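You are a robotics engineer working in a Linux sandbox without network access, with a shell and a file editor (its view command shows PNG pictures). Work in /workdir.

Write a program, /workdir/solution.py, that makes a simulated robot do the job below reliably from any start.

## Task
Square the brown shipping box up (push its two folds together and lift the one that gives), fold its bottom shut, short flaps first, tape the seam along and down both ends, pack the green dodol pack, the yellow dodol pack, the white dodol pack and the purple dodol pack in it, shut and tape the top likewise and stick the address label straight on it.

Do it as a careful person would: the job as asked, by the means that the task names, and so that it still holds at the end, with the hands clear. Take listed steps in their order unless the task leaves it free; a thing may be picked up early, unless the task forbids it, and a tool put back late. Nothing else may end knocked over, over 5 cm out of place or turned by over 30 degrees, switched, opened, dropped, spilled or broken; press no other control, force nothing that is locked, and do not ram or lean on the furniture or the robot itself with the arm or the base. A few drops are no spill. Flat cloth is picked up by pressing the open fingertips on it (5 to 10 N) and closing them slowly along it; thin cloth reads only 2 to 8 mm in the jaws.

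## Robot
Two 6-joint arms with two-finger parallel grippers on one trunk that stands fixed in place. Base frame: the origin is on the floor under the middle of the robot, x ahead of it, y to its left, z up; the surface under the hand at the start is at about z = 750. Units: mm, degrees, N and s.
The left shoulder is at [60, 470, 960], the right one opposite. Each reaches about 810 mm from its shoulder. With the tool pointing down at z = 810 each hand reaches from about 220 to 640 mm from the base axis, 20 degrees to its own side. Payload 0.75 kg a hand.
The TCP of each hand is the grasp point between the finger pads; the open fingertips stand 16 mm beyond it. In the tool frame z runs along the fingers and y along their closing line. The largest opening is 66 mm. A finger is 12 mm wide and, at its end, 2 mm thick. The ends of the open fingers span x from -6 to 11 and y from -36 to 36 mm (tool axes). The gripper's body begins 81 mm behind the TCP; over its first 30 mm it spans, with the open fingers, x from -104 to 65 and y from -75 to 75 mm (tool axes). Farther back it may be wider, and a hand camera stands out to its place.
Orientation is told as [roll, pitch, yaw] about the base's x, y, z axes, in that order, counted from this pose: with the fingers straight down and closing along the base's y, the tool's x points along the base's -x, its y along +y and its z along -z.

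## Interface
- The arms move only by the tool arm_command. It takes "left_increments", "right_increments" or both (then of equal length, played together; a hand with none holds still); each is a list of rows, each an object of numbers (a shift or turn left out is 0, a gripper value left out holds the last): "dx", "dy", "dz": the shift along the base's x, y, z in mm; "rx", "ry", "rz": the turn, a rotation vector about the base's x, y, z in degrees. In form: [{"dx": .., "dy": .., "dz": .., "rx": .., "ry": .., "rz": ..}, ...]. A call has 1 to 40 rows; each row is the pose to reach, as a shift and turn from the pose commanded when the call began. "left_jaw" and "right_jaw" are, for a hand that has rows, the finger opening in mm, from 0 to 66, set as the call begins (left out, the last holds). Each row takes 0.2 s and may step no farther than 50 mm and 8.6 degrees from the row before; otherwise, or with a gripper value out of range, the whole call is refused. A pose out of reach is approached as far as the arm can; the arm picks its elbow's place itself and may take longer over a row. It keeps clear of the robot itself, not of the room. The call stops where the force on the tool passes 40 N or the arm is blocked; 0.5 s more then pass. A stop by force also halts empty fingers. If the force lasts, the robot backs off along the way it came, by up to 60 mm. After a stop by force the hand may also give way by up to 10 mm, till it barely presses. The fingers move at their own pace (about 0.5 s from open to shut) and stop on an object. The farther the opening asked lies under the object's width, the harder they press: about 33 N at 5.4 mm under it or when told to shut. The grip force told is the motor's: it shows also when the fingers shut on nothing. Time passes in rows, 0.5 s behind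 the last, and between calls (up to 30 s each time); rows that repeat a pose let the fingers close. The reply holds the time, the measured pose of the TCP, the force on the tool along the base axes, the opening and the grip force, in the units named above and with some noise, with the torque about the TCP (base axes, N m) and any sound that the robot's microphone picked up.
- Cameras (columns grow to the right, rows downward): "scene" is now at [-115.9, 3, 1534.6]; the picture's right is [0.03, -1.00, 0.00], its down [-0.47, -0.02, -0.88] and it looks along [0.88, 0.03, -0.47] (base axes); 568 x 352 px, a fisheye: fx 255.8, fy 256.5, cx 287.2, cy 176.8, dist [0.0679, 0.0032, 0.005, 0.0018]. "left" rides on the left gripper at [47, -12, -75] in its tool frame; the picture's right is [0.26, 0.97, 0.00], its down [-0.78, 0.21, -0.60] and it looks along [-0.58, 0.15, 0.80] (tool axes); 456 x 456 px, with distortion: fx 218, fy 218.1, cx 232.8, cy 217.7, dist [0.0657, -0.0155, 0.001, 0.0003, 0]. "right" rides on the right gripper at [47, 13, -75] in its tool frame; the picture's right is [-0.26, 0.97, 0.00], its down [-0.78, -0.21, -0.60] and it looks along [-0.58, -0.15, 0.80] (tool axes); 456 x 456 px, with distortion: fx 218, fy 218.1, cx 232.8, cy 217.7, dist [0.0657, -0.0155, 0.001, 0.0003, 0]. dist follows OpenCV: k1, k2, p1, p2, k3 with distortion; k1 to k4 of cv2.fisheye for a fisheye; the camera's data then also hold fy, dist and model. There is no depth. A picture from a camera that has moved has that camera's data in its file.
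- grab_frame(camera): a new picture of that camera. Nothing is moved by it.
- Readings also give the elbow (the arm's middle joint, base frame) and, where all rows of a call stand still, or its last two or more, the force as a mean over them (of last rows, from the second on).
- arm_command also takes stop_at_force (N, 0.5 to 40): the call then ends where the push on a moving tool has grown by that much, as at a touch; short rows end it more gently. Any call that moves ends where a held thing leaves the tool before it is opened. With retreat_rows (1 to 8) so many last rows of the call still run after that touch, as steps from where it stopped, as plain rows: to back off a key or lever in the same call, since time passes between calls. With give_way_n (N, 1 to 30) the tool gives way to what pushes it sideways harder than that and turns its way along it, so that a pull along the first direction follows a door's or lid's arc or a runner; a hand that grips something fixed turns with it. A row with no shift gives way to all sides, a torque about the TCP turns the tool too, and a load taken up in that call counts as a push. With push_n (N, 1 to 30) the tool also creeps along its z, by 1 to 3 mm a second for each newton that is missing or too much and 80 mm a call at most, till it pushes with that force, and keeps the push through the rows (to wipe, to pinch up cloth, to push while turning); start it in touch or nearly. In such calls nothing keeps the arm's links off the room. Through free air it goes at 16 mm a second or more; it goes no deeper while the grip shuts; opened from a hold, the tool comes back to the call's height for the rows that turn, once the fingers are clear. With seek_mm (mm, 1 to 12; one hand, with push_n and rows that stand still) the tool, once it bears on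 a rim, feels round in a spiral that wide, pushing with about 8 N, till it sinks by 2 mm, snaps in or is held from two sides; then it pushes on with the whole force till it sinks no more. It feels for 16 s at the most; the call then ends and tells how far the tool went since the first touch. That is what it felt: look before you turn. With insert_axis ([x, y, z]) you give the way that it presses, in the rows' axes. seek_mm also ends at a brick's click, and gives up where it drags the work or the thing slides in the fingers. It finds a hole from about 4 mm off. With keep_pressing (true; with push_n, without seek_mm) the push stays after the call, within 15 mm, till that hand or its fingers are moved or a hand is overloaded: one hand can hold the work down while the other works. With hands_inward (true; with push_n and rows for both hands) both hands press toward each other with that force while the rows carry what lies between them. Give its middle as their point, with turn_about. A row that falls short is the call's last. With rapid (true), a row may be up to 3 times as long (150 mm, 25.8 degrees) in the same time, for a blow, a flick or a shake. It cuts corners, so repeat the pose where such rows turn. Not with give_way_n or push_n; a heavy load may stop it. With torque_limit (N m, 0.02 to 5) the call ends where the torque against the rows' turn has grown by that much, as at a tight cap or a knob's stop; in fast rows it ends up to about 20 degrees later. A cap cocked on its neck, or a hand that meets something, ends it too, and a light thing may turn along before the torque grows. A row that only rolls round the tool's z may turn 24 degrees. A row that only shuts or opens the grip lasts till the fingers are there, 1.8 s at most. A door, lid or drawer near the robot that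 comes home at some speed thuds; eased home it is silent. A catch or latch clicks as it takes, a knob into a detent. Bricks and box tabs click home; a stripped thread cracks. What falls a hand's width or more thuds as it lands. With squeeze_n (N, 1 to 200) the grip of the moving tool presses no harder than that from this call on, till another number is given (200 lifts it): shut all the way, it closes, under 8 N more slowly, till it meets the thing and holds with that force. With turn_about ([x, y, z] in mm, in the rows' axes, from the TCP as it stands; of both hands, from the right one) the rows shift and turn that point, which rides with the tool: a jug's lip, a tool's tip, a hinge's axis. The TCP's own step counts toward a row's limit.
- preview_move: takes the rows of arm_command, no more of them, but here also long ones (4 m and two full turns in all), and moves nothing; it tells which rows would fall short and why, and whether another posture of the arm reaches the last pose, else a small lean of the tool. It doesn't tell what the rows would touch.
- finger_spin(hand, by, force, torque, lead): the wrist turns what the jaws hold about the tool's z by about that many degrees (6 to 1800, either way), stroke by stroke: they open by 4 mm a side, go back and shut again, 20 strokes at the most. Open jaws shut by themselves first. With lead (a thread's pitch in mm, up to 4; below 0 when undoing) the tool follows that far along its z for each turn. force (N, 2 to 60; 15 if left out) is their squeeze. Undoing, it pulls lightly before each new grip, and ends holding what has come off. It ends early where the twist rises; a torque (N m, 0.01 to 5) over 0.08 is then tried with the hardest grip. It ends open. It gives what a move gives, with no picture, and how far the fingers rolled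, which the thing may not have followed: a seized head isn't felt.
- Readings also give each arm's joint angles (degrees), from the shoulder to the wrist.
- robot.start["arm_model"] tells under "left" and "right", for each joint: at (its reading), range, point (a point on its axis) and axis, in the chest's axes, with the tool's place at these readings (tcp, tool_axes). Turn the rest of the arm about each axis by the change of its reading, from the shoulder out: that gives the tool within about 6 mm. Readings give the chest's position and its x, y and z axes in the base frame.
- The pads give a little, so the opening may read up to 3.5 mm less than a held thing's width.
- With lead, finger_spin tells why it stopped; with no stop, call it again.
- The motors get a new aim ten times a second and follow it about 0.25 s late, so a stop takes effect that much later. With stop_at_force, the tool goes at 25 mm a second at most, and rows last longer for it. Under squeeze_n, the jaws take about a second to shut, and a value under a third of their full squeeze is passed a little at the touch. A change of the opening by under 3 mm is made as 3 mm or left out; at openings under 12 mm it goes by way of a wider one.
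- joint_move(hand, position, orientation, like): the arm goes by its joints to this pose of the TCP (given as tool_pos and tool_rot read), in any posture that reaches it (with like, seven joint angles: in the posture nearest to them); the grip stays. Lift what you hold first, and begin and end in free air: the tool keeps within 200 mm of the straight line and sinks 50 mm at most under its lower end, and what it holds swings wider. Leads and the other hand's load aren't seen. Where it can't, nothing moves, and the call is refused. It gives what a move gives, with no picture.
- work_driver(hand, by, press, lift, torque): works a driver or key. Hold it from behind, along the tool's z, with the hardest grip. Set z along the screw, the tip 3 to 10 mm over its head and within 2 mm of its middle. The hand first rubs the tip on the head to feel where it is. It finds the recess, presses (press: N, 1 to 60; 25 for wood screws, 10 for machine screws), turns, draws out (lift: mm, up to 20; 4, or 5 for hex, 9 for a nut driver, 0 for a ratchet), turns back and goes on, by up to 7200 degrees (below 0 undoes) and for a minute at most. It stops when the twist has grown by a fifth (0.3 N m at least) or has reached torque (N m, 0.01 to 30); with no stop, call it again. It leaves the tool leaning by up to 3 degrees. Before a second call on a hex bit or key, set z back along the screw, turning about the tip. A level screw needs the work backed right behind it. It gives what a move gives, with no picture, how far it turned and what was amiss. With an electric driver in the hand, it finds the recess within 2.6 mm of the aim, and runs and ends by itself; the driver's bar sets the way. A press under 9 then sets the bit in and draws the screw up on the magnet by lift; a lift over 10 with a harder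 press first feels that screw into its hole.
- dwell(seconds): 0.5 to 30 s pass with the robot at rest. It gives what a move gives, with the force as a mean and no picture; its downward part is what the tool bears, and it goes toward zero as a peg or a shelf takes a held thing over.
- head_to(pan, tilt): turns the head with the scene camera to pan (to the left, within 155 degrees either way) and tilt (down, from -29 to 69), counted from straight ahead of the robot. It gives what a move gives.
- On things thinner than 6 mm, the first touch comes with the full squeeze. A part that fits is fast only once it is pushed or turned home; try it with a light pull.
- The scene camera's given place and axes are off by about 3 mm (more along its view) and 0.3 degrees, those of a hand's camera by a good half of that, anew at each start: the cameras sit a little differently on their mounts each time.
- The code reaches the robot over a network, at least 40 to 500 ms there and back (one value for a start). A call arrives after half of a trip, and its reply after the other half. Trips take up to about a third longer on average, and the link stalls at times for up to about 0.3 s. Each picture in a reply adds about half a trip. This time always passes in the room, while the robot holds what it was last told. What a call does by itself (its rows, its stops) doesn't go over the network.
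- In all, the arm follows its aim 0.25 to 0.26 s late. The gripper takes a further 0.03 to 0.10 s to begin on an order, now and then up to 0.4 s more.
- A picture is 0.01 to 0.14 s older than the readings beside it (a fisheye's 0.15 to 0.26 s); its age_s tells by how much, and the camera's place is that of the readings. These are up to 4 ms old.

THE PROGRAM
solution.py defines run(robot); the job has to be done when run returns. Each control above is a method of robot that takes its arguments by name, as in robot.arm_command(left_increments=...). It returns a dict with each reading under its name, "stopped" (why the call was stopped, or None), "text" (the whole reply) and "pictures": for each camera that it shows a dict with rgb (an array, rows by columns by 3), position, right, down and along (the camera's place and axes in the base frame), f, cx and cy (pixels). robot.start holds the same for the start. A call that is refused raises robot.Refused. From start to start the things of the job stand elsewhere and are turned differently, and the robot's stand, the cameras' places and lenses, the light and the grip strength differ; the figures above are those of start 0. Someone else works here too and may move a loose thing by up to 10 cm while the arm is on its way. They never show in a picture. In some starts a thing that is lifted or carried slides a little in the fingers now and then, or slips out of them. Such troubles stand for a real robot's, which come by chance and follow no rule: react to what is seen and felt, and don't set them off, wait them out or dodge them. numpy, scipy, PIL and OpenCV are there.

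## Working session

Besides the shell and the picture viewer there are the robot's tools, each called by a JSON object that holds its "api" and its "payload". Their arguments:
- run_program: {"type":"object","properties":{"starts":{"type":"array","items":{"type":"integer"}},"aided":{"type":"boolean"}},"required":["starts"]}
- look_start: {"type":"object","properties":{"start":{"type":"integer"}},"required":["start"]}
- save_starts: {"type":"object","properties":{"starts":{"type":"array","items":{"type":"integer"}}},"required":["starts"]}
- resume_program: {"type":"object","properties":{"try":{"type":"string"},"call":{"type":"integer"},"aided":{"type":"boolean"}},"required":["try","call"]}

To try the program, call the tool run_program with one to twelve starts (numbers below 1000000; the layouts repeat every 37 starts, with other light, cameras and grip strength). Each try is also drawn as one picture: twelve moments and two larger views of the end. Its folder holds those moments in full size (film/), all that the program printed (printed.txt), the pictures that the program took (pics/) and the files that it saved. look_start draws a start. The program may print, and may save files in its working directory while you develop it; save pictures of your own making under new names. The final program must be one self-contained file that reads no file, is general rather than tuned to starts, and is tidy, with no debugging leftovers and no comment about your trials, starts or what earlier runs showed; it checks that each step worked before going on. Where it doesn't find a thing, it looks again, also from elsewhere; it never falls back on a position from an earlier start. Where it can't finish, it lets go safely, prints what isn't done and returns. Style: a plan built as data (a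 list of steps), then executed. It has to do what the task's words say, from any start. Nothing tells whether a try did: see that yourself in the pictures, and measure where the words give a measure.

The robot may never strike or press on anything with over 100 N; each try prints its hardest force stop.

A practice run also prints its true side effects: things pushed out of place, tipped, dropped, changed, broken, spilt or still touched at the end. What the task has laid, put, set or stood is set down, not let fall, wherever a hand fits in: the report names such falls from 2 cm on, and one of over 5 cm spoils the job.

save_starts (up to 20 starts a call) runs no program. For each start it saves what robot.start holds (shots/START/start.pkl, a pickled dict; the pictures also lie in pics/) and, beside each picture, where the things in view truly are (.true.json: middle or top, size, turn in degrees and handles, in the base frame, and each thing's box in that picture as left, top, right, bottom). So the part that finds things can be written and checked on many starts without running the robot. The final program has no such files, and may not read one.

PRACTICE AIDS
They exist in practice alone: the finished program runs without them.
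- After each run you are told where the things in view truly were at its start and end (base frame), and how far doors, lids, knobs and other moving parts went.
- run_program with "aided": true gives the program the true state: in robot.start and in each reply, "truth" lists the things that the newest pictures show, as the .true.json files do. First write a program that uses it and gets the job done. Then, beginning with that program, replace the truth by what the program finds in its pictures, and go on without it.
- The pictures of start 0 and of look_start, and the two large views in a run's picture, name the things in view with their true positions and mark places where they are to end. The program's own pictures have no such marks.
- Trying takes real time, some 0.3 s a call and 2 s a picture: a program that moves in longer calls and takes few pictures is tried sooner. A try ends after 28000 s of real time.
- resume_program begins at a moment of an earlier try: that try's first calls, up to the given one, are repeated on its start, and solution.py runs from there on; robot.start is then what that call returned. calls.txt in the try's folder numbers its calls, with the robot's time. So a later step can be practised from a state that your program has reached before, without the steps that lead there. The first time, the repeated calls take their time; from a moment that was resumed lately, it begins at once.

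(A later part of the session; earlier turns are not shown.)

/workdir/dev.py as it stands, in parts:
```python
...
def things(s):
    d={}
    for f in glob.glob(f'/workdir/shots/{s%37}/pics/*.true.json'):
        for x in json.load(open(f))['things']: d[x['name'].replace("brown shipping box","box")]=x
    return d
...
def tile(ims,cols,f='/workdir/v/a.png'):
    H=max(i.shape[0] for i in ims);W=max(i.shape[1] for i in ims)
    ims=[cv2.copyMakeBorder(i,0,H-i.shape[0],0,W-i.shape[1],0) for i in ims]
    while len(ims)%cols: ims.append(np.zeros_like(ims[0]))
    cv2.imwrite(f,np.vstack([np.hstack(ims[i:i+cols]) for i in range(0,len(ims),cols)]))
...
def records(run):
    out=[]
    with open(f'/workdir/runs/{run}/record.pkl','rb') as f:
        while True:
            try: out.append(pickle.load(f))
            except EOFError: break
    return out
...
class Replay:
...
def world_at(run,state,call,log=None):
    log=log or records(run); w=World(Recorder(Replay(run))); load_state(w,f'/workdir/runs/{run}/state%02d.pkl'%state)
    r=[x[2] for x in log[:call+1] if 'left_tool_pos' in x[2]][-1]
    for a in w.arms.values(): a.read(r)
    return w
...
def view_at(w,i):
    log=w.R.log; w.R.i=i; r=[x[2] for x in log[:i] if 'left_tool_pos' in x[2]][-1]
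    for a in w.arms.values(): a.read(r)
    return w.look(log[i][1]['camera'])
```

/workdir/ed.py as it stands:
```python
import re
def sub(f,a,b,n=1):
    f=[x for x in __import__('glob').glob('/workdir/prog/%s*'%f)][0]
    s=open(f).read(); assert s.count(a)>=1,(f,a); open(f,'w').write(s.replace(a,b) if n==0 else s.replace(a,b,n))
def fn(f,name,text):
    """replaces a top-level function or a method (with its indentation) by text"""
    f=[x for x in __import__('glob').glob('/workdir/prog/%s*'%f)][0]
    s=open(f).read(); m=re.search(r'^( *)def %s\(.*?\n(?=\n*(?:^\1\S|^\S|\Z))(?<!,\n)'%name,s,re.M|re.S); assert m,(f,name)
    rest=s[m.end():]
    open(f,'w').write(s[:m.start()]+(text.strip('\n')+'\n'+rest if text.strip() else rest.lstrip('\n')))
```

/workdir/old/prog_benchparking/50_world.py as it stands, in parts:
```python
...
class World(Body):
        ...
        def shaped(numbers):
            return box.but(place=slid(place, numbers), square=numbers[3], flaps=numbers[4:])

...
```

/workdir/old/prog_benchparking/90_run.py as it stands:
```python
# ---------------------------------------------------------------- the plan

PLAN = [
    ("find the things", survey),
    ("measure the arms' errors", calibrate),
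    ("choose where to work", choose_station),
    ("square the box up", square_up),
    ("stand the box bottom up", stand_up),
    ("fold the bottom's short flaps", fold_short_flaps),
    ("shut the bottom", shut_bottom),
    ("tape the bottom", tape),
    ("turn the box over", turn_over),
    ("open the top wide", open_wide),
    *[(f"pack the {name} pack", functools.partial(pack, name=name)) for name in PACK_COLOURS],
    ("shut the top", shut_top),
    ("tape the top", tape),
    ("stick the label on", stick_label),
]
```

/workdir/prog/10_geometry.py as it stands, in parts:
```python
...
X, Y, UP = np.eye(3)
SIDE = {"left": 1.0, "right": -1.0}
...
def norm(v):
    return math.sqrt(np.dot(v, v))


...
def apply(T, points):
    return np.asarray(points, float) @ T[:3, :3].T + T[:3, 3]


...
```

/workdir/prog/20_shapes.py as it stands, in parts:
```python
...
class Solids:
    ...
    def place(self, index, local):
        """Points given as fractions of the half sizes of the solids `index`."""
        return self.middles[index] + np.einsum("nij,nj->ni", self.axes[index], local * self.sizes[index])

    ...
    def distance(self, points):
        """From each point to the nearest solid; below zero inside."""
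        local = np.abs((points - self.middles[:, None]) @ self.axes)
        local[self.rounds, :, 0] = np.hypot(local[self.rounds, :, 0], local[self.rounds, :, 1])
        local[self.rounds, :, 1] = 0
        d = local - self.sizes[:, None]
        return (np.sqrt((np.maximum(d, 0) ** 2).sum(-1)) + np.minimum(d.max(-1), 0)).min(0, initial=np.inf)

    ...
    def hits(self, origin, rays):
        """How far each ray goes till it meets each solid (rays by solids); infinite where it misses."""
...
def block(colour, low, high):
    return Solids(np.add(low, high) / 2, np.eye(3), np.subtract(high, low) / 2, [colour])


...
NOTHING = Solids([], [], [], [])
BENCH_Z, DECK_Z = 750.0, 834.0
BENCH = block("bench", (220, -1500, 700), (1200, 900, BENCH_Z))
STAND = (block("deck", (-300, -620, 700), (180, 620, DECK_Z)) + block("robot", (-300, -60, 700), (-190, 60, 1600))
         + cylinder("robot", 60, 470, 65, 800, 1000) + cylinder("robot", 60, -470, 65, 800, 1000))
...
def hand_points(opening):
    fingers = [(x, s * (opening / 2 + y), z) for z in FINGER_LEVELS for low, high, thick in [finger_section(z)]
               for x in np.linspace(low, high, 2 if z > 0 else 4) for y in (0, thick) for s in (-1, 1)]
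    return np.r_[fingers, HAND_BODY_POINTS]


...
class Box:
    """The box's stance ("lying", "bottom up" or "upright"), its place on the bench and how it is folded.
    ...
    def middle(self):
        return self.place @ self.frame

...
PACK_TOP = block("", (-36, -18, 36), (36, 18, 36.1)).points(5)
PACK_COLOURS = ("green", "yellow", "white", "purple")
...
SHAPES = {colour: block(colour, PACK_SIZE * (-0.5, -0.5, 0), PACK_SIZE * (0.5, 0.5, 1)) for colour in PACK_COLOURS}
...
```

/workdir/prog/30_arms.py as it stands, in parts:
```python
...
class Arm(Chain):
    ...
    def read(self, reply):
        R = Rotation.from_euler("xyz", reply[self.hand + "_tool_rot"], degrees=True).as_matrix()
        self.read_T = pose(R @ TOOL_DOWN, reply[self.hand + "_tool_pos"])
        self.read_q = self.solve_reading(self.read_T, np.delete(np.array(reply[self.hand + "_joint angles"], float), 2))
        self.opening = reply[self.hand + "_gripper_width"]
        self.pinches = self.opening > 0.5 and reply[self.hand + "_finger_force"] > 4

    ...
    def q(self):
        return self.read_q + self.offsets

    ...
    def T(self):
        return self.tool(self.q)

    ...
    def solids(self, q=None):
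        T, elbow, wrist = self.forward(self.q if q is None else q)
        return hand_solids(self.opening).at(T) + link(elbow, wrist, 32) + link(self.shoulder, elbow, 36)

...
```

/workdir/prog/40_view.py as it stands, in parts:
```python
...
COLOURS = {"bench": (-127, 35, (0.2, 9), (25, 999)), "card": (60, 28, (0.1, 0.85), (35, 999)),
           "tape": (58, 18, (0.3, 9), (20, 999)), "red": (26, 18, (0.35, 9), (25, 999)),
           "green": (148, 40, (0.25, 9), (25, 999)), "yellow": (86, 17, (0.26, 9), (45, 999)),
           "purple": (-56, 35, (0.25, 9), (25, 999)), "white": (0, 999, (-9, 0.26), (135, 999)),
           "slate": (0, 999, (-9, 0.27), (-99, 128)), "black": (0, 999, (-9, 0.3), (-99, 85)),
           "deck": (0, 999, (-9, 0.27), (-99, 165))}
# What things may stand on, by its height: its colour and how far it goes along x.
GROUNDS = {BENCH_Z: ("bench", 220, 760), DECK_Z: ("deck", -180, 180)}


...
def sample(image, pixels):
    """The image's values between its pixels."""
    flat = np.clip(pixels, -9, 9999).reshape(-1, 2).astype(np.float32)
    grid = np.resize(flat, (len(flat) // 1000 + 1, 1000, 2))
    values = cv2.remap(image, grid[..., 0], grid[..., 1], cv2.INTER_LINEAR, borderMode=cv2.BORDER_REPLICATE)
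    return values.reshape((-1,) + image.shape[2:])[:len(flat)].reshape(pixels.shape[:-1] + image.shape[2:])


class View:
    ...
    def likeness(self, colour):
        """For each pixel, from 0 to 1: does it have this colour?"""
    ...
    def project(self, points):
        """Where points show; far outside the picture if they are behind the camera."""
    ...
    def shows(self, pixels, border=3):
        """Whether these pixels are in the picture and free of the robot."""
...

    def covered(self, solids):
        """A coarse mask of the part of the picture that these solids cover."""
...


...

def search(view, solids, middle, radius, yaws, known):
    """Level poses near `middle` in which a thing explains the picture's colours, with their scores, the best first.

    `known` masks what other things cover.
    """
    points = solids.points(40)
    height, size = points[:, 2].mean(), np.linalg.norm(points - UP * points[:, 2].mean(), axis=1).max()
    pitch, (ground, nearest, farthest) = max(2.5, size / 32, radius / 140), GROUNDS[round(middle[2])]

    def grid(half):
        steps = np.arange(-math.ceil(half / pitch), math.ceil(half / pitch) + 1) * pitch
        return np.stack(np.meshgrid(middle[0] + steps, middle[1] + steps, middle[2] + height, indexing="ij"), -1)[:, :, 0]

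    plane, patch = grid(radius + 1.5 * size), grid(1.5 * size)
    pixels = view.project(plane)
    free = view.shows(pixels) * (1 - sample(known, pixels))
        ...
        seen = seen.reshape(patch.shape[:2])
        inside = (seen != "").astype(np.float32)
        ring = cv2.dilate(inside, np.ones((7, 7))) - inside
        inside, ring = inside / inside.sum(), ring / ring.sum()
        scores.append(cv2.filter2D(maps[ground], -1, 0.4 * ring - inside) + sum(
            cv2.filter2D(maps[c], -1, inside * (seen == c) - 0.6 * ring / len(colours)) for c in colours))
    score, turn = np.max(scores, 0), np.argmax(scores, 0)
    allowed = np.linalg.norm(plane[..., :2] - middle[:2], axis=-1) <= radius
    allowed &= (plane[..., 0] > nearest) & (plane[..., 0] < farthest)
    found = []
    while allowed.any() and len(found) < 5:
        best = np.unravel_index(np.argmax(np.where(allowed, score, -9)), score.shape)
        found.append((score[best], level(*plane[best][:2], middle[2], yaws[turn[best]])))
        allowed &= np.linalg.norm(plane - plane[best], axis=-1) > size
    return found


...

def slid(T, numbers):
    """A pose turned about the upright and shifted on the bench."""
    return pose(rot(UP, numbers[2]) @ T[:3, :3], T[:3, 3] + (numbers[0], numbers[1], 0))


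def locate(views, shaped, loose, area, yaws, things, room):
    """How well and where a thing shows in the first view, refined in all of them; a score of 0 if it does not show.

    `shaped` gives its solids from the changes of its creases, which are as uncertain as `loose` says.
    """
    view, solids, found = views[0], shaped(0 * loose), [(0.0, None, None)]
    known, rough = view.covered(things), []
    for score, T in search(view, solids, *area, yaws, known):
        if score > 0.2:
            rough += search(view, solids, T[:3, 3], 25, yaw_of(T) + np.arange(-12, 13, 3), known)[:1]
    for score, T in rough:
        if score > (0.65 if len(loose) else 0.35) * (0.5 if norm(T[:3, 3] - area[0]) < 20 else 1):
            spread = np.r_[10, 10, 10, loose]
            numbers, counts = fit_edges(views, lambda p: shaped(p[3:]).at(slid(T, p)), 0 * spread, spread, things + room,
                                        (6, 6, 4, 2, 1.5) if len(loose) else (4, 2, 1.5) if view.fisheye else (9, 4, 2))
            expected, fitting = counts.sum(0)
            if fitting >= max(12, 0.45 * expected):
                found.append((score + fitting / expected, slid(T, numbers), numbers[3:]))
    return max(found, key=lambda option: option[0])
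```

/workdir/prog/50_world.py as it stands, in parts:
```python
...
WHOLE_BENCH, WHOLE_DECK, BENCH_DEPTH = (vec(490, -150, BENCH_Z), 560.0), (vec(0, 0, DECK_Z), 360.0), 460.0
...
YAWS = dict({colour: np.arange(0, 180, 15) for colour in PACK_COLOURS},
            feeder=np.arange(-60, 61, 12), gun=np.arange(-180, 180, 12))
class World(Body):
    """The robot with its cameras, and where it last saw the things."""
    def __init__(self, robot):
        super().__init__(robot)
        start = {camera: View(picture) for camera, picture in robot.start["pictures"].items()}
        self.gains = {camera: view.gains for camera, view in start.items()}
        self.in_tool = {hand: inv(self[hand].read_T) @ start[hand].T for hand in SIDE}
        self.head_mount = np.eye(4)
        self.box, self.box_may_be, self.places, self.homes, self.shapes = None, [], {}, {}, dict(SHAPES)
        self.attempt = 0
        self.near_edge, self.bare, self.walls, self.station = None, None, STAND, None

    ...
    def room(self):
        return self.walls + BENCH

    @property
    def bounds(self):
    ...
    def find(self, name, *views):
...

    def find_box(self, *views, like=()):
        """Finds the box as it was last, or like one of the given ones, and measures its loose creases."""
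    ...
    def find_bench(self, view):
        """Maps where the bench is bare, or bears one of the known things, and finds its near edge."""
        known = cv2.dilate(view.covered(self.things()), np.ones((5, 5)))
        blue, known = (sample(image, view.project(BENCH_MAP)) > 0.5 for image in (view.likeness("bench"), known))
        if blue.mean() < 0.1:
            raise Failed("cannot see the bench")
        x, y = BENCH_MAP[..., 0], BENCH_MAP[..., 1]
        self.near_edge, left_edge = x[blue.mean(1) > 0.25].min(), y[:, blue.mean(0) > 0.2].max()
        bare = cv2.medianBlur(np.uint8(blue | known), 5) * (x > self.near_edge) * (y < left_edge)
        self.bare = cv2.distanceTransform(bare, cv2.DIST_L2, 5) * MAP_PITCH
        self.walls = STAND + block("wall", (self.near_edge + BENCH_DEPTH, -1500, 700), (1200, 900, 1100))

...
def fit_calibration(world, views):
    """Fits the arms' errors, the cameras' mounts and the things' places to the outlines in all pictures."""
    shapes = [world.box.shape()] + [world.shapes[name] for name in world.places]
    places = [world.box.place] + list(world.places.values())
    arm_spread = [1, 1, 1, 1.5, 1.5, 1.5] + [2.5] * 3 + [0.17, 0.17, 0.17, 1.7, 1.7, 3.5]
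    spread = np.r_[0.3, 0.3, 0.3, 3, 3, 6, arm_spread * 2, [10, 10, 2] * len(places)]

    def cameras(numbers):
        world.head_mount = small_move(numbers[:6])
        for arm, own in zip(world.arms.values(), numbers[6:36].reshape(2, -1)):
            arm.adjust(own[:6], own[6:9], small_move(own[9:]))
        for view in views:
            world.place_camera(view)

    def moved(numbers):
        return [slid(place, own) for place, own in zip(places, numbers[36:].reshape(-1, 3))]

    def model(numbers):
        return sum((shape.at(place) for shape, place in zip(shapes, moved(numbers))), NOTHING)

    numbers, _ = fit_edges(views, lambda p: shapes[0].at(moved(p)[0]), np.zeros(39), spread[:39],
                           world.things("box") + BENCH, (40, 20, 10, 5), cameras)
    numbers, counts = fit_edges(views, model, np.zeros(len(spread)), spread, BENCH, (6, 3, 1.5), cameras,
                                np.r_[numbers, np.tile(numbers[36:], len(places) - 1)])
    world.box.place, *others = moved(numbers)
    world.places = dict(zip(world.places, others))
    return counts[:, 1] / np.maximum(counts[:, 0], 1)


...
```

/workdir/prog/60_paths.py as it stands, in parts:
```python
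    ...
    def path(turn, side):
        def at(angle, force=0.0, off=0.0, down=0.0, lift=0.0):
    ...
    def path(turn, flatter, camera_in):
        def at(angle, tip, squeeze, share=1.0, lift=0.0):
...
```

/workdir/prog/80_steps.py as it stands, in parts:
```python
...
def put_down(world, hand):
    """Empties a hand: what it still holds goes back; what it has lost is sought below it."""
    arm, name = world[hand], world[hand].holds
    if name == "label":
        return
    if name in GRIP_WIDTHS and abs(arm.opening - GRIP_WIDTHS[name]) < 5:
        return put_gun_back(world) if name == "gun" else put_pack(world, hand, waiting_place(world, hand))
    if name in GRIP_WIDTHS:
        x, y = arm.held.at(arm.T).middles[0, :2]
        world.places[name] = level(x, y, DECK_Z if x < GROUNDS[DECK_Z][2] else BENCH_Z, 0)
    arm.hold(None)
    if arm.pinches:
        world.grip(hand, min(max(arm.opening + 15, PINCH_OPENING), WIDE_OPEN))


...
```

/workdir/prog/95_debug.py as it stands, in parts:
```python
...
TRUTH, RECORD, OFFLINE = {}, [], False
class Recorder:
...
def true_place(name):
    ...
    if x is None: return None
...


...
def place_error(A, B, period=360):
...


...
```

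{"api": "run_program", "payload": {"starts": [1,4,5,6,7], "aided": true}}

```text
start 1: the program ran to its end; ended at 1479 s after 489 calls; force stops 0; side effects: none; picture: runs/083_start1/film.png
truly, at the start (base frame, mm): brown shipping box middle [451.0, -97.0, 752.0], turned -102.0 degrees; green dodol pack middle [357.0, 235.0, 768.0], turned -7.0 degrees; brown shipping box inside top [410.0, -89.0, 833.0], turned -102.0 degrees; yellow dodol pack middle [368.0, 122.0, 768.0], turned 85.0 degrees; white dodol pack middle [465.0, 229.0, 768.0], turned 118.0 degrees; purple dodol pack middle [478.0, 116.0, 768.0], turned -70.0 degrees; address label middle [629.0, 223.0, 825.0], turned -113.0 degrees; brown shipping box left bottom flap middle [375.0, -50.0, 758.0], turned to 0.0 degrees (shut 90.0, open 0.0); brown shipping box front bottom flap middle [365.0, -79.0, 752.0], turned to 0.0 degrees (shut 90.0, open 0.0); brown shipping box left wall middle [458.0, -68.0, 758.0], turned to 2.0 degrees (shut 90.0, open 0.0); brown shipping box back bottom flap middle [331.0, -235.0, 761.0], turned to 0.0 degrees (shut 90.0, open 0.0); brown shipping box back wall middle [418.0, -254.0, 761.0], turned to 178.0 degrees (shut 90.0, open 0.0); brown shipping box left top flap middle [541.0, -86.0, 758.0], turned to 0.0 degrees (shut 90.0, open 0.0); brown shipping box front top flap middle [538.0, -116.0, 752.0], turned to 0.0 degrees (shut 90.0, open 0.0); brown shipping box back top flap middle [504.0, -273.0, 761.0], turned to 0.0 degrees (shut 90.0, open 0.0); label feeder middle [664.0, 208.0, 787.0], turned -113.0 degrees
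truly, at the end (base frame, mm): brown shipping box middle [411.0, 33.0, 800.0], turned -25.0 degrees; address label middle [392.0, -9.0, 850.0], turned -115.0 degrees
truly, parts that move: brown shipping box left bottom flap turns from 90 (shut) to 0 (open) degrees: 0 at the start, 0 to 146.4 on the way, 89.7 at the end; brown shipping box front bottom flap turns from 90 (shut) to 0 (open) degrees: 0 at the start, -2.1 to 90.3 on the way, 90 at the end; brown shipping box left wall turns from 90 (shut) to 0 (open) degrees: 2 at the start, 2 to 135 on the way, 87.6 at the end; brown shipping box back bottom flap turns from 90 (shut) to 0 (open) degrees: 0 at the start, -5.4 to 90.3 on the way, 90 at the end; brown shipping box back wall turns from 90 (shut) to 0 (open) degrees: 178 at the start, 45 to 178 on the way, 92.4 at the end; brown shipping box left top flap turns from 90 (shut) to 0 (open) degrees: 0 at the start, 0 to 99.9 on the way, 90 at the end; brown shipping box front top flap turns from 90 (shut) to 0 (open) degrees: 0 at the start, -32.4 to 90.3 on the way, 90.2 at the end; brown shipping box back top flap turns from 90 (shut) to 0 (open) degrees: 0 at the start, -35.3 to 90.3 on the way, 90.2 at the end
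6@254 rrrrrrrrrrrrrrrrrS; 13@441 rrSrSrrrrrrrrrrrrrrrrS; 15@489 ;

start 4: the program ran to its end; ended at 1395 s after 445 calls; force stops 0; side effects: order ginger is still touched; order coconut is still touched; picture: runs/083_start4/film.png
truly, at the start (base frame, mm): brown shipping box middle [490.0, -97.0, 752.0], turned -90.0 degrees; green dodol pack middle [395.0, 219.0, 768.0], turned 7.0 degrees; brown shipping box inside top [448.0, -97.0, 833.0], turned -90.0 degrees; yellow dodol pack middle [345.0, 133.0, 768.0], turned -146.0 degrees; white dodol pack middle [504.0, 176.0, 768.0], turned 169.0 degrees; purple dodol pack middle [498.0, 98.0, 768.0], turned 6.0 degrees; address label middle [613.0, 158.0, 825.0], turned -90.0 degrees; brown shipping box left bottom flap middle [405.0, -67.0, 758.0], turned to 0.0 degrees (shut 90.0, open 0.0); brown shipping box front bottom flap middle [401.0, -97.0, 752.0], turned to 0.0 degrees (shut 90.0, open 0.0); brown shipping box back bottom flap middle [401.0, -257.0, 761.0], turned to 0.0 degrees (shut 90.0, open 0.0); brown shipping box left wall middle [490.0, -67.0, 758.0], turned to 2.0 degrees (shut 90.0, open 0.0); brown shipping box back wall middle [490.0, -257.0, 761.0], turned to 178.0 degrees (shut 90.0, open 0.0); brown shipping box left top flap middle [575.0, -67.0, 758.0], turned to 0.0 degrees (shut 90.0, open 0.0); brown shipping box front top flap middle [579.0, -97.0, 752.0], turned to 0.0 degrees (shut 90.0, open 0.0); label feeder middle [651.0, 158.0, 787.0], turned -90.0 degrees; brown shipping box back top flap middle [579.0, -257.0, 761.0], turned to 0.0 degrees (shut 90.0, open 0.0)
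truly, at the end (base frame, mm): brown shipping box middle [405.0, 39.0, 800.0], turned -23.0 degrees; green dodol pack middle [395.0, 219.0, 768.0], turned 7.0 degrees; yellow dodol pack middle [-41.0, 80.0, 851.0], turned 90.0 degrees; white dodol pack middle [58.0, 81.0, 851.0], turned 90.0 degrees; purple dodol pack middle [427.0, -59.0, 775.0], turned -22.0 degrees; address label middle [613.0, 158.0, 825.0], turned -90.0 degrees; brown shipping box left top flap middle [273.0, 5.0, 885.0], turned to 0.0 degrees (shut 90.0, open 0.0)
truly, parts that move: brown shipping box left bottom flap turns from 90 (shut) to 0 (open) degrees: 0 at the start, 0 to 146.2 on the way, 89.9 at the end; brown shipping box front bottom flap turns from 90 (shut) to 0 (open) degrees: 0 at the start, -2.2 to 90.3 on the way, 90.2 at the end; brown shipping box back bottom flap turns from 90 (shut) to 0 (open) degrees: 0 at the start, -2.1 to 90.3 on the way, 90.2 at the end; brown shipping box left wall turns from 90 (shut) to 0 (open) degrees: 2 at the start, 2 to 135 on the way, 87.6 at the end; brown shipping box back wall turns from 90 (shut) to 0 (open) degrees: 178 at the start, 45 to 178 on the way, 92.4 at the end; brown shipping box left top flap turns from 90 (shut) to 0 (open) degrees: 0 at the start, 0 to 0 on the way, 0 at the end; brown shipping box front top flap turns from 90 (shut) to 0 (open) degrees: 0 at the start, -32.7 to 9.9 on the way, -16.5 at the end; brown shipping box back top flap turns from 90 (shut) to 0 (open) degrees: 0 at the start, -34.8 to 1 on the way, -17.7 at the end
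FAILED 0@9 cannot find the white survey find_thing 
    box l 490 -170 -90 sq 2 [0 0 0 0] TRUE sq 2 [0 0 0 0] err -6.7 0.3 -0.1 yaw 0.1 tilt 0
FAILED 0@24 cannot find the white survey find_thing 
    box l 490 -170 -90 sq 2 [0 0 0 0] TRUE sq 2 [0 0 0 0] err -6.7 0.2 -0.1 yaw 0.1 tilt 0
0@37 ; FAILED 2@136 cannot keep track of the white put_aside take_pack 
    box l 491 -177 -90 sq 2 [0 0 0 0]
2@143 ; FAILED 6@286 the tape does not go down both ends check_tape rrrrrrrrrrrrrrrS
    box b 387 -52 -23 sq 91 [90 90 90 90] TRUE sq 88 [90 90 90 90] err -0.1 0.6 0.0 yaw 0.5 tilt 0
6@361 rrrrrrrrrrrrrrrrrS; FAILED 9@422 the green pack is not in its place in the box pack 
    box u 374 -36 -23 sq 90 [-17   0 -17  -3] TRUE sq 88 [-18   0 -16   0] err -3.0 1.1 0.0 yaw -0.2 tilt 0
FAILED 9@432 cannot find the green take_stock find_thing 
    box u 375 -36 -23 sq 90 [-17   0 -14  -1]
FAILED 9@442 cannot find the green take_stock find_thing 
    box u 375 -36 -23 sq 90 [-17   0 -14  -1]

start 5: the program ran to its end; ended at 1569 s after 490 calls; force stops 1, the hardest at 48 N; side effects: none; picture: runs/083_start5/film.png
truly, at the start (base frame, mm): brown shipping box middle [440.0, -98.0, 752.0], turned -90.0 degrees; green dodol pack middle [330.0, 192.0, 768.0], turned -3.0 degrees; brown shipping box inside top [398.0, -98.0, 833.0], turned -90.0 degrees; yellow dodol pack middle [301.0, 71.0, 768.0], turned -49.0 degrees; white dodol pack middle [479.0, 140.0, 768.0], turned -172.0 degrees; purple dodol pack middle [456.0, 53.0, 768.0], turned 2.0 degrees; address label middle [563.0, 157.0, 825.0], turned -90.0 degrees; brown shipping box left bottom flap middle [355.0, -67.0, 758.0], turned to 0.0 degrees (shut 90.0, open 0.0); brown shipping box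 front bottom flap middle [351.0, -98.0, 752.0], turned to 0.0 degrees (shut 90.0, open 0.0); brown shipping box left wall middle [440.0, -67.0, 758.0], turned to 2.0 degrees (shut 90.0, open 0.0); brown shipping box back bottom flap middle [351.0, -257.0, 761.0], turned to 0.0 degrees (shut 90.0, open 0.0); brown shipping box back wall middle [440.0, -257.0, 761.0], turned to 178.0 degrees (shut 90.0, open 0.0); label feeder middle [601.0, 158.0, 787.0], turned -90.0 degrees; brown shipping box left top flap middle [525.0, -67.0, 758.0], turned to 0.0 degrees (shut 90.0, open 0.0); brown shipping box front top flap middle [529.0, -98.0, 752.0], turned to 0.0 degrees (shut 90.0, open 0.0); brown shipping box back top flap middle [529.0, -257.0, 761.0], turned to 0.0 degrees (shut 90.0, open 0.0)
truly, at the end (base frame, mm): brown shipping box middle [409.0, 29.0, 800.0], turned -28.0 degrees; address label middle [388.0, -12.0, 850.0], turned -117.0 degrees; red tape gun middle [472.0, -497.0, 779.0], turned 9.0 degrees
truly, parts that move: brown shipping box left bottom flap turns from 90 (shut) to 0 (open) degrees: 0 at the start, 0 to 146.3 on the way, 89.7 at the end; brown shipping box front bottom flap turns from 90 (shut) to 0 (open) degrees: 0 at the start, -2.3 to 90.3 on the way, 90 at the end; brown shipping box left wall turns from 90 (shut) to 0 (open) degrees: 2 at the start, 2 to 135 on the way, 87.7 at the end; brown shipping box back bottom flap turns from 90 (shut) to 0 (open) degrees: 0 at the start, -3.7 to 90.3 on the way, 90 at the end; brown shipping box back wall turns from 90 (shut) to 0 (open) degrees: 178 at the start, 45 to 178 on the way, 92.3 at the end; brown shipping box left top flap turns from 90 (shut) to 0 (open) degrees: 0 at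 the start, 0 to 100.1 on the way, 90 at the end; brown shipping box front top flap turns from 90 (shut) to 0 (open) degrees: 0 at the start, -33 to 90.3 on the way, 90.3 at the end; brown shipping box back top flap turns from 90 (shut) to 0 (open) degrees: 0 at the start, -37 to 90.3 on the way, 90.2 at the end
FAILED 3@126 a move was stopped: row 9 (right hand): at 48 N  loosen play 
    box l 408 -157 -89 sq 2 [0 0 0 0] TRUE sq 2 [0 0 0 0] err -2.5 3.6 -0.2 yaw 0.1 tilt 0
3@164 ; 6@264 rrrrrrrrrrrrrrrrrS; 13@448 rrrrrrrrrrrrrrrrrSrS; 15@490 ;

start 6: the program ran to its end; ended at 1520 s after 464 calls; force stops 0; side effects: none; picture: runs/083_start6/film.png
truly, at the start (base frame, mm): green dodol pack middle [367.0, 128.0, 768.0], turned -56.0 degrees; brown shipping box inside top [461.0, -202.0, 833.0], turned -121.0 degrees; yellow dodol pack middle [428.0, 13.0, 768.0], turned 108.0 degrees; white dodol pack middle [485.0, 156.0, 768.0], turned 2.0 degrees; purple dodol pack middle [526.0, 27.0, 768.0], turned -49.0 degrees; address label middle [641.0, 118.0, 825.0], turned -105.0 degrees; brown shipping box front bottom flap middle [421.0, -178.0, 752.0], turned to 0.0 degrees (shut 90.0, open 0.0); brown shipping box left bottom flap middle [439.0, -154.0, 758.0], turned to 0.0 degrees (shut 90.0, open 0.0); brown shipping box back bottom flap middle [339.0, -315.0, 761.0], turned to 0.0 degrees (shut 90.0, open 0.0); brown shipping box left wall middle [512.0, -197.0, 758.0], turned to 2.0 degrees (shut 90.0, open 0.0); brown shipping box back wall middle [415.0, -361.0, 761.0], turned to 178.0 degrees (shut 90.0, open 0.0); brown shipping box left top flap middle [585.0, -241.0, 758.0], turned to 0.0 degrees (shut 90.0, open 0.0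); brown shipping box front top flap middle [573.0, -268.0, 752.0], turned to 0.0 degrees (shut 90.0, open 0.0); brown shipping box back top flap middle [492.0, -406.0, 761.0], turned to 0.0 degrees (shut 90.0, open 0.0); label feeder middle [677.0, 108.0, 787.0], turned -105.0 degrees; red tape gun middle [530.0, -559.0, 779.0], turned -2.0 degrees
truly, at the end (base frame, mm): brown shipping box middle [422.0, 26.0, 800.0], turned -32.0 degrees; address label middle [395.0, -15.0, 850.0], turned -121.0 degrees; red tape gun middle [538.0, -574.0, 779.0], turned 7.0 degrees
truly, parts that move: brown shipping box front bottom flap turns from 90 (shut) to 0 (open) degrees: 0 at the start, -1.7 to 90.3 on the way, 90 at the end; brown shipping box left bottom flap turns from 90 (shut) to 0 (open) degrees: 0 at the start, 0 to 146.6 on the way, 89.7 at the end; brown shipping box back bottom flap turns from 90 (shut) to 0 (open) degrees: 0 at the start, -4.8 to 90.3 on the way, 90 at the end; brown shipping box left wall turns from 90 (shut) to 0 (open) degrees: 2 at the start, 2 to 135 on the way, 87.6 at the end; brown shipping box back wall turns from 90 (shut) to 0 (open) degrees: 178 at the start, 45 to 178 on the way, 92.4 at the end; brown shipping box left top flap turns from 90 (shut) to 0 (open) degrees: 0 at the start, 0 to 99.8 on the way, 89.9 at the end; brown shipping box front top flap turns from 90 (shut) to 0 (open) degrees: 0 at the start, -35.1 to 90.3 on the way, 90.2 at the end; brown shipping box back top flap turns from 90 (shut) to 0 (open) degrees: 0 at the start, -37.4 to 90.3 on the way, 90.2 at the end
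6@244 rrrrrrrrrrrrrrrrrS; 13@421 rrrrrrrrrrrrrrrrrS; 15@464 ;

start 7: the program ran to its end; ended at 1554 s after 508 calls; force stops 0; side effects: none; picture: runs/083_start7/film.png
truly, at the start (base frame, mm): brown shipping box middle [412.0, -82.0, 752.0], turned -77.0 degrees; green dodol pack middle [404.0, 206.0, 768.0], turned 175.0 degrees; brown shipping box inside top [371.0, -91.0, 833.0], turned -77.0 degrees; yellow dodol pack middle [367.0, 120.0, 768.0], turned -174.0 degrees; white dodol pack middle [538.0, 252.0, 768.0], turned 139.0 degrees; purple dodol pack middle [562.0, 144.0, 768.0], turned 77.0 degrees; address label middle [663.0, 189.0, 825.0], turned -65.0 degrees; brown shipping box left bottom flap middle [322.0, -72.0, 758.0], turned to 0.0 degrees (shut 90.0, open 0.0); brown shipping box front bottom flap middle [325.0, -102.0, 752.0], turned to 0.0 degrees (shut 90.0, open 0.0); brown shipping box left wall middle [405.0, -53.0, 758.0], turned to 2.0 degrees (shut 90.0, open 0.0); brown shipping box left top flap middle [488.0, -34.0, 758.0], turned to 0.0 degrees (shut 90.0, open 0.0); brown shipping box back bottom flap middle [361.0, -258.0, 761.0], turned to 0.0 degrees (shut 90.0, open 0.0); brown shipping box front top flap middle [498.0, -62.0, 752.0], turned to 0.0 degrees (shut 90.0, open 0.0); brown shipping box back wall middle [447.0, -238.0, 761.0], turned to 178.0 degrees (shut 90.0, open 0.0); brown shipping box back top flap middle [534.0, -218.0, 761.0], turned to 0.0 degrees (shut 90.0, open 0.0); label feeder middle [697.0, 205.0, 787.0], turned -65.0 degrees
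truly, at the end (base frame, mm): brown shipping box middle [418.0, 36.0, 800.0], turned -25.0 degrees; address label middle [397.0, -6.0, 850.0], turned -114.0 degrees; red tape gun middle [489.0, -473.0, 779.0], turned -13.0 degrees
truly, parts that move: brown shipping box left bottom flap turns from 90 (shut) to 0 (open) degrees: 0 at the start, 0 to 146.1 on the way, 89.7 at the end; brown shipping box front bottom flap turns from 90 (shut) to 0 (open) degrees: 0 at the start, -2.2 to 90.3 on the way, 90 at the end; brown shipping box left wall turns from 90 (shut) to 0 (open) degrees: 2 at the start, 2 to 135 on the way, 87.6 at the end; brown shipping box left top flap turns from 90 (shut) to 0 (open) degrees: 0 at the start, 0 to 100 on the way, 90 at the end; brown shipping box back bottom flap turns from 90 (shut) to 0 (open) degrees: 0 at the start, -4.2 to 90.3 on the way, 90 at the end; brown shipping box front top flap turns from 90 (shut) to 0 (open) degrees: 0 at the start, -33.2 to 90.3 on the way, 90.2 at the end; brown shipping box back wall turns from 90 (shut) to 0 (open) degrees: 178 at the start, 45 to 178 on the way, 92.4 at the end; brown shipping box back top flap turns from 90 (shut) to 0 (open) degrees: 0 at the start, -36.7 to 90.3 on the way, 90.2 at the end
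6@270 rrrrrrrrrrrrrrrrrS; 13@466 rrrrrrrrrrrrrrrrrS; 15@508 ;
```

```bash
cd /workdir
python3 - <<'E'
from dev import *
log=records('083_start4')
L=[(i,g['camera'][0]) for i,(n,g,r) in enumerate(log) if n=='grab_frame' and (i<38 or 80<i<144)]; print(L)
ims=[]
for i in (6,9,37):
    n,g,r=log[i]; c=g['camera']; im=cv2.imdecode(r['pictures'][c]['rgb'],1)[:,:,::-1]
    ims.append(cv2.resize(np.ascontiguousarray(im[60:220,120:330]),None,fx=3,fy=3,interpolation=cv2.INTER_CUBIC) if c=='scene' else im[::-1,::-1].copy())
tile(ims,3)
E
```

```text
[(6, 's'), (7, 's'), (9, 'r'), (10, 's'), (11, 'l'), (12, 'r'), (21, 's'), (22, 's'), (24, 'r'), (25, 's'), (26, 'l'), (27, 'r'), (36, 's'), (37, 's'), (82, 's'), (85, 'l'), (95, 'l'), (97, 'l'), (107, 'l'), (109, 'l'), (120, 'l'), (124, 'r'), (126, 's'), (128, 'r'), (130, 'r'), (132, 'r'), (134, 's'), (136, 'r'), (137, 's'), (138, 'l'), (139, 'r'), (143, 's')]
```

View /workdir/v/a.png

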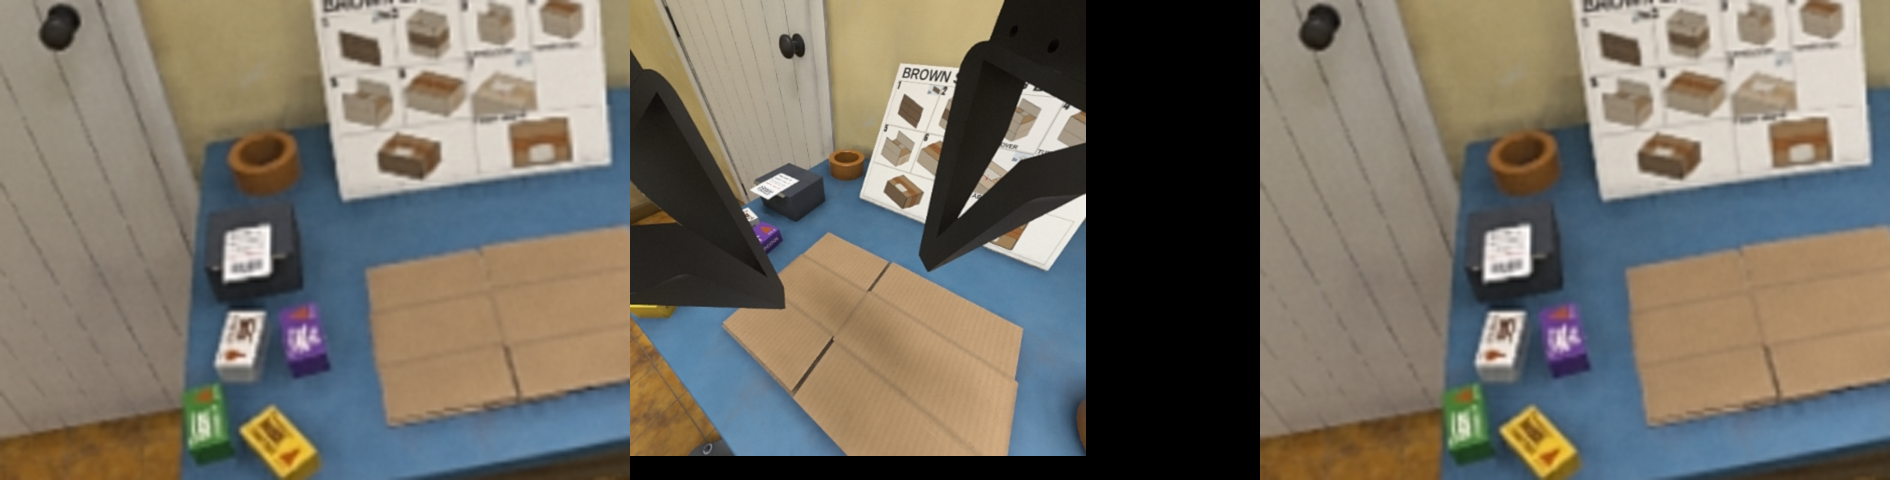

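```bash
cd /workdir; cat > v/dbg.py <<'E'
import sys; sys.path.insert(0,'/workdir')
from dev import *
import dev
R=Replay('083_start4'); w=World(Recorder(R)); w.R=R; v=view_at(w,6); w.find_bench(v); w.find_box(v,like=[Box("lying", None, square=2.0)])
fe=dev.fit_edges
def spy(views,model,*a):
    n,k=fe(views,model,*a); print('   fit',model(n).middles[0],k.sum(0)); return n,k
dev.fit_edges=spy
for name in ("feeder", "gun", "green", "purple", "yellow", "white"):
    print(name,[(round(float(s),2),T[:2,3].round().tolist()) for s,T in search(v,SHAPES[name],*WHOLE_BENCH,YAWS[name],v.covered(w.things(name)))[:3]])
    try: w.find(name,v)
    except Exception as e: print('ERR',e); break
    print(' ->',w.places[name][:3,3],place_error(w.places[name],true_place(name),180))
for c in PACK_COLOURS:
    px=v.project(apply(true_place(c),PACK_TOP)); print(c,[round(float(sample(v.likeness(k),px).mean()),2) for k in PACK_COLOURS],np.median(sample(v.hue,px)),np.median(sample(v.saturation,px)),np.median(sample(v.brightness,px)))
print(v.gains)
E
python3 v/dbg.py
```

```text
feeder [(0.98, [646.0, 162.0]), (0.37, [366.0, -694.0]), (0.32, [522.0, -474.0])]
   fit [654.6 164.2 786.9] [103 103]
   fit [ 379.7 -735.4  786.9] [110  22]
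 -> [647.1 164.2 750. ] -2.9 6.2 0.0
gun [(0.98, [505.0, -495.0]), (0.47, [307.0, 317.0]), (0.33, [592.0, -699.0])]
   fit [ 542.3 -475.1  780. ] [99 77]
   fit [297.5 316.7 780. ] [118   6]
   fit [ 629.5 -742.   780. ] [88  9]
 -> [ 508.4 -488.4  750. ] -0.6 9.6 -1.3
green [(0.89, [394.0, 230.0]), (0.34, [502.0, 106.0]), (0.31, [346.0, 142.0])]
   fit [393.8 230.  768. ] [42 18]
   fit [496.9 104.6 768. ] [49 34]
   fit [504.  182.4 768. ] [40 35]
   fit [412.  252.8 768. ] [44  9]
 -> [504.  182.4 750. ] 109.0 -36.6 -18.7
purple [(0.96, [502.0, 106.0]), (0.31, [346.0, 142.0]), (0.26, [414.0, -530.0])]
   fit [497.  104.4 768. ] [48 37]
 -> [497.  104.4 750. ] -1.0 6.4 0.6
yellow [(0.94, [346.0, 142.0]), (0.3, [226.0, 166.0]), (0.28, [502.0, 106.0])]
   fit [345.2 139.7 768. ] [47 38]
 -> [345.2 139.7 750. ] 0.2 6.7 -1.2
white [(0.97, [410.0, -690.0]), (0.76, [510.0, 282.0]), (0.69, [358.0, -694.0])]
   fit [ 406.5 -709.   768. ] [36 15]
   fit [516.7 289.1 768. ] [38 11]
   fit [ 380.4 -709.3  768. ] [36 15]
   fit [548.6 288.9 768. ] [38 11]
   fit [647.3 288.5 768. ] [31 12]
ERR (8, 'grab_frame', 'arm_command')
green [0.71, 0.09, 0.16, 0.0] 135.5633 0.4586076 131.25433
yellow [0.0, 0.7, 0.02, 0.0] 72.68417 0.9175673 159.81259
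white [0.0, 0.0, 0.85, 0.0] 58.594536 0.10286972 216.73251
purple [0.0, 0.0, 0.28, 0.57] -49.596287 0.37655 147.98099
[1.2 1.3 1.3]
```

```bash
cd /workdir; python3 - <<'E'
from ed import *
sub('40','''def slid(T, numbers):''','''def colour_match(view, solids, others):
    """What part of a thing, as far as it shows, has the colours that it should have."""
    inside = np.array(list(itertools.product((-0.7, -0.25, 0.25, 0.7), repeat=3)))
    points = solids.place(np.arange(len(solids.sizes)).repeat(len(inside)), np.tile(inside, (len(solids.sizes), 1)))
    pixels, first = view.project(points), (solids + others).hits(view.eye, points - view.eye).argmin(1)
    seen = np.array(solids.colours + [""] * len(others.colours))[first]
    shown = view.shows(pixels) & np.isin(seen, list(COLOURS))
    return sum(sample(view.likeness(c), pixels)[shown & (seen == c)].sum() for c in set(seen[shown])) / max(shown.sum(), 8)


def slid(T, numbers):''')
E
cat > rp.py <<'E'
#!/usr/bin/env python3
# rp.py RUN...: replays whole runs offline; logs each seek
import sys; sys.path.insert(0,'/workdir')
from dev import *
import dev
exec(compile(open('/workdir/prog/90_run.py').read(),'90_run.py','exec'),vars(dev))
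seek=World.seek
def spy(s,name,guesses,views):
    b,T,ch=seek(s,name,guesses,views)
    if views:
        m=[colour_match(v,guesses[b][0](ch).at(T),s.things(name)+s.room) for v in views]
        out.setdefault((name,views[0].camera=='scene'),[]).append((round(float(m[0]),2),s.robot.robot.i-1))
    return b,T,ch
World.seek=spy
for run in sys.argv[1:]:
    out={}; TRUTH.clear()
    try: dev.run(Recorder(Replay(run)))
    except (AssertionError,IndexError) as e: print('diverged',e)
    print(run,*['%s%s %s'%(k[0],'' if k[1] else '/w',sorted(v)[:2]) for k,v in sorted(out.items())],flush=True)
E
export OMP_NUM_THREADS=1 OPENBLAS_NUM_THREADS=1; (python3 rp.py 083_start1 083_start5 > v/r0.txt 2>&1 &  python3 rp.py 083_start6 083_start7 083_start4 > v/r1.txt 2>&1; wait); cat v/r0.txt v/r1.txt | cut -c1-600 | grep -v ^Trying
```

```text
The box is packed, taped and labelled.
083_start1 box [(0.71, 480), (0.74, 475)] feeder/w [(1.0, 448)] feeder [(0.96, 6), (0.96, 442)] green/w [(0.15, 61), (0.54, 300)] green [(0.81, 6)] gun/w [(0.91, 248), (0.93, 211)] gun [(0.93, 6)] purple/w [(0.39, 98), (0.41, 344)] purple [(0.76, 6)] white/w [(0.67, 75), (0.69, 329)] white [(0.69, 6)] yellow/w [(0.19, 63), (0.25, 314)] yellow [(0.74, 6)]
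diverged (128, 'grab_frame', 'joint_move')
083_start5 box [(1.0, 6), (1.0, 7)] feeder [(0.98, 6)] green/w [(0.25, 66), (0.69, 56)] green [(0.78, 6)] gun [(0.93, 6)] purple/w [(0.0, 105), (0.6, 94)] purple [(0.77, 6)] white/w [(0.57, 80), (0.98, 91)] white [(0.84, 6)] yellow/w [(0.37, 78), (0.65, 68)] yellow [(0.79, 6)]
The box is packed, taped and labelled.
083_start6 box [(0.69, 455), (0.71, 450)] feeder/w [(0.99, 426)] feeder [(0.98, 6), (0.98, 422)] green/w [(0.36, 58), (0.63, 289)] green [(0.79, 6)] gun/w [(0.9, 238), (0.92, 415)] gun [(0.93, 6)] purple/w [(0.46, 333), (0.64, 95)] purple [(0.78, 6)] white/w [(0.79, 72), (0.94, 82)] white [(0.9, 6)] yellow/w [(0.44, 70), (0.44, 303)] yellow [(0.8, 6)]
The box is packed, taped and labelled.
083_start7 box [(0.72, 499), (0.75, 494)] feeder/w [(1.0, 471)] feeder [(0.98, 6), (0.98, 467)] green/w [(0.15, 63), (0.55, 53)] green [(0.7, 6)] gun/w [(0.83, 460), (0.87, 264)] gun [(0.93, 6)] purple/w [(0.24, 367), (0.29, 105)] purple [(0.77, 6)] white/w [(0.69, 77), (0.79, 346)] white [(0.89, 6)] yellow/w [(0.32, 331), (0.39, 75)] yellow [(0.86, 6)]
diverged (11, 'grab_frame', 'joint_move')
083_start4 box [(1.0, 6)] feeder [(0.98, 6)] green [(0.0, 6)] gun [(0.89, 6)] purple [(0.72, 6)] yellow [(0.75, 6)]
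```

```bash
cd /workdir; python3 - <<'E'
from ed import *
sub('40','''        if score > (0.65 if len(loose) else 0.35) * (0.5 if norm(T[:3, 3] - area[0]) < 20 else 1):
''','''        stayed = norm(T[:3, 3] - area[0]) < 20
        if score > (0.65 if len(loose) and not stayed else 0.33):
''')
sub('40','''            if fitting >= max(12, 0.45 * expected):
                found.append((score + fitting / expected, slid(T, numbers), numbers[3:]))
''','''            T, change = slid(T, numbers), numbers[3:]
            if fitting >= max(12, 0.4 * expected) and (stayed or colour_match(view, shaped(change).at(T), things) > 0.45):
                found.append((score + fitting / expected, T, change))
''')
sub('40','''def search(view, solids, middle, radius, yaws, known):''','''def search(view, solids, middle, radius, yaws, known, room):''')
sub('40','''    pitch, (ground, nearest, farthest) = max(2.5, size / 32, radius / 140), GROUNDS[round(middle[2])]''','''    pitch, ground = max(2.5, size / 32, radius / 140), "deck" if middle[2] > DECK_Z - 1 else "bench"''')
sub('40','''    allowed &= (plane[..., 0] > nearest) & (plane[..., 0] < farthest)
''','''    allowed[allowed] = np.abs(room.distance(plane[allowed] - height * UP)) < 12
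''')
sub('40','''# What things may stand on, by its height: its colour and how far it goes along x.
GROUNDS = {BENCH_Z: ("bench", 220, 760), DECK_Z: ("deck", -180, 180)}
''','')
sub('40','''*area, yaws, known):''','''*area, yaws, known, room):''')
sub('40','''np.arange(-12, 13, 3), known)[:1]''','''np.arange(-12, 13, 3), known, room)[:1]''')
sub('20','''BENCH_Z, DECK_Z = 750.0, 834.0''','''BENCH_Z, DECK_Z, DECK_EDGE = 750.0, 834.0, 180.0''')
sub('20','''(180, 620, DECK_Z))''','''(DECK_EDGE, 620, DECK_Z))''')
sub('80','''x < GROUNDS[DECK_Z][2]''','''x < DECK_EDGE''')
sub('50','''self.near_edge, self.bare, self.walls, self.station = None, None, STAND, None''','''self.near_edge, self.bare, self.bench, self.walls, self.station = None, None, BENCH, STAND, None''')
sub('50','''        return self.walls + BENCH

''','''        return self.walls + self.bench

''')
sub('50','''        self.walls = STAND + block(''','''        self.bench = block("bench", (self.near_edge, -1500, 700), (1200, left_edge, BENCH_Z))
        self.walls = STAND + block(''')
sub('50','''world.things("box") + BENCH, (40''','''world.things("box") + world.bench, (40''')
sub('50','''spread, BENCH, (6, 3, 1.5)''','''spread, world.bench, (6, 3, 1.5)''')
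E
cat > v/dbg.py <<'E'
import sys; sys.path.insert(0,'/workdir')
from dev import *
for run in ['082_start%d'%s for s in (0,2,3)]+['083_start%d'%s for s in (1,4,5,6,7)]:
    log=records(run); d=[i for i,(n,g,r) in enumerate(log) if n=='dwell'][0]; w=world_at(run,3,d-2,log); s=''
    for i in (d-2,d-1):
        r=log[i][2]; s+=' | l%s r%s'%(np.round(r['left_wrist_force']).astype(int),np.round(r['right_wrist_force']).astype(int))
    P=[apply(w[h].T,hand_points(w[h].opening)) for h in SIDE]
    print(run,d,s,[p[p[:,2].argmin()].round(1).tolist() for p in P],w['right'].opening,w['right'].q.round())
E
python3 v/dbg.py
```

```text
082_start0 119  | l[-12  26  10] r[  5 -19  -2] | l[-6 13  7] r[12 -6  1] [[354.7, -32.7, 747.8], [464.3, -408.6, 751.7]] 11.0 [ -6.  36. 104.  40.  53. -38.]
082_start2 121  | l[ 2 18  8] r[ -1 -20   3] | l[-11  21   5] r[ 1 -7 -1] [[402.7, -68.8, 748.8], [403.5, -460.4, 751.7]] 10.9 [-17.  27. 124.  51.  43. -46.]
082_start3 121  | l[-4 25 10] r[  0 -23   8] | l[-4 12  5] r[-2 -6 -1] [[439.8, 33.7, 749.0], [444.1, -359.8, 749.0]] 10.9 [  0.  30. 117.  55.  38. -31.]
083_start1 130  | l[-9 23 12] r[  3 -25  11] | l[-8 13  9] r[-1 -8 -1] [[345.3, 65.8, 748.6], [415.1, -321.2, 750.6]] 10.8 [   7.   29.  120. -124.  -38.  -36.]
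083_start4 163  | l[-4 23  8] r[  0 -29  15] | l[-4 11  4] r[-1 -6 -3] [[438.6, 32.6, 749.9], [443.6, -361.2, 749.9]] 11.8 [  0.  31. 116.  55.  39. -32.]
083_start5 143  | l[-4 25  9] r[ -5 -26  14] | l[-4 13  6] r[ 0 -8 -2] [[391.9, 34.8, 748.8], [401.4, -359.2, 751.6]] 12.2 [  1.  26. 127.  62.  35. -40.]
083_start6 124  | l[-3 27  8] r[-10 -26  18] | l[-7 16  4] r[-2 -8 -1] [[399.6, -47.7, 749.2], [364.7, -440.1, 749.5]] 12.4 [-15.  23. 135.  62.  36. -51.]
083_start7 129  | l[-6 23 12] r[  3 -22   7] | l[-6 12  8] r[ 0 -7 -3] [[353.4, 86.8, 748.2], [453.4, -295.5, 749.5]] 10.1 [  10.   32.  112. -128.  -41.  -30.]
```

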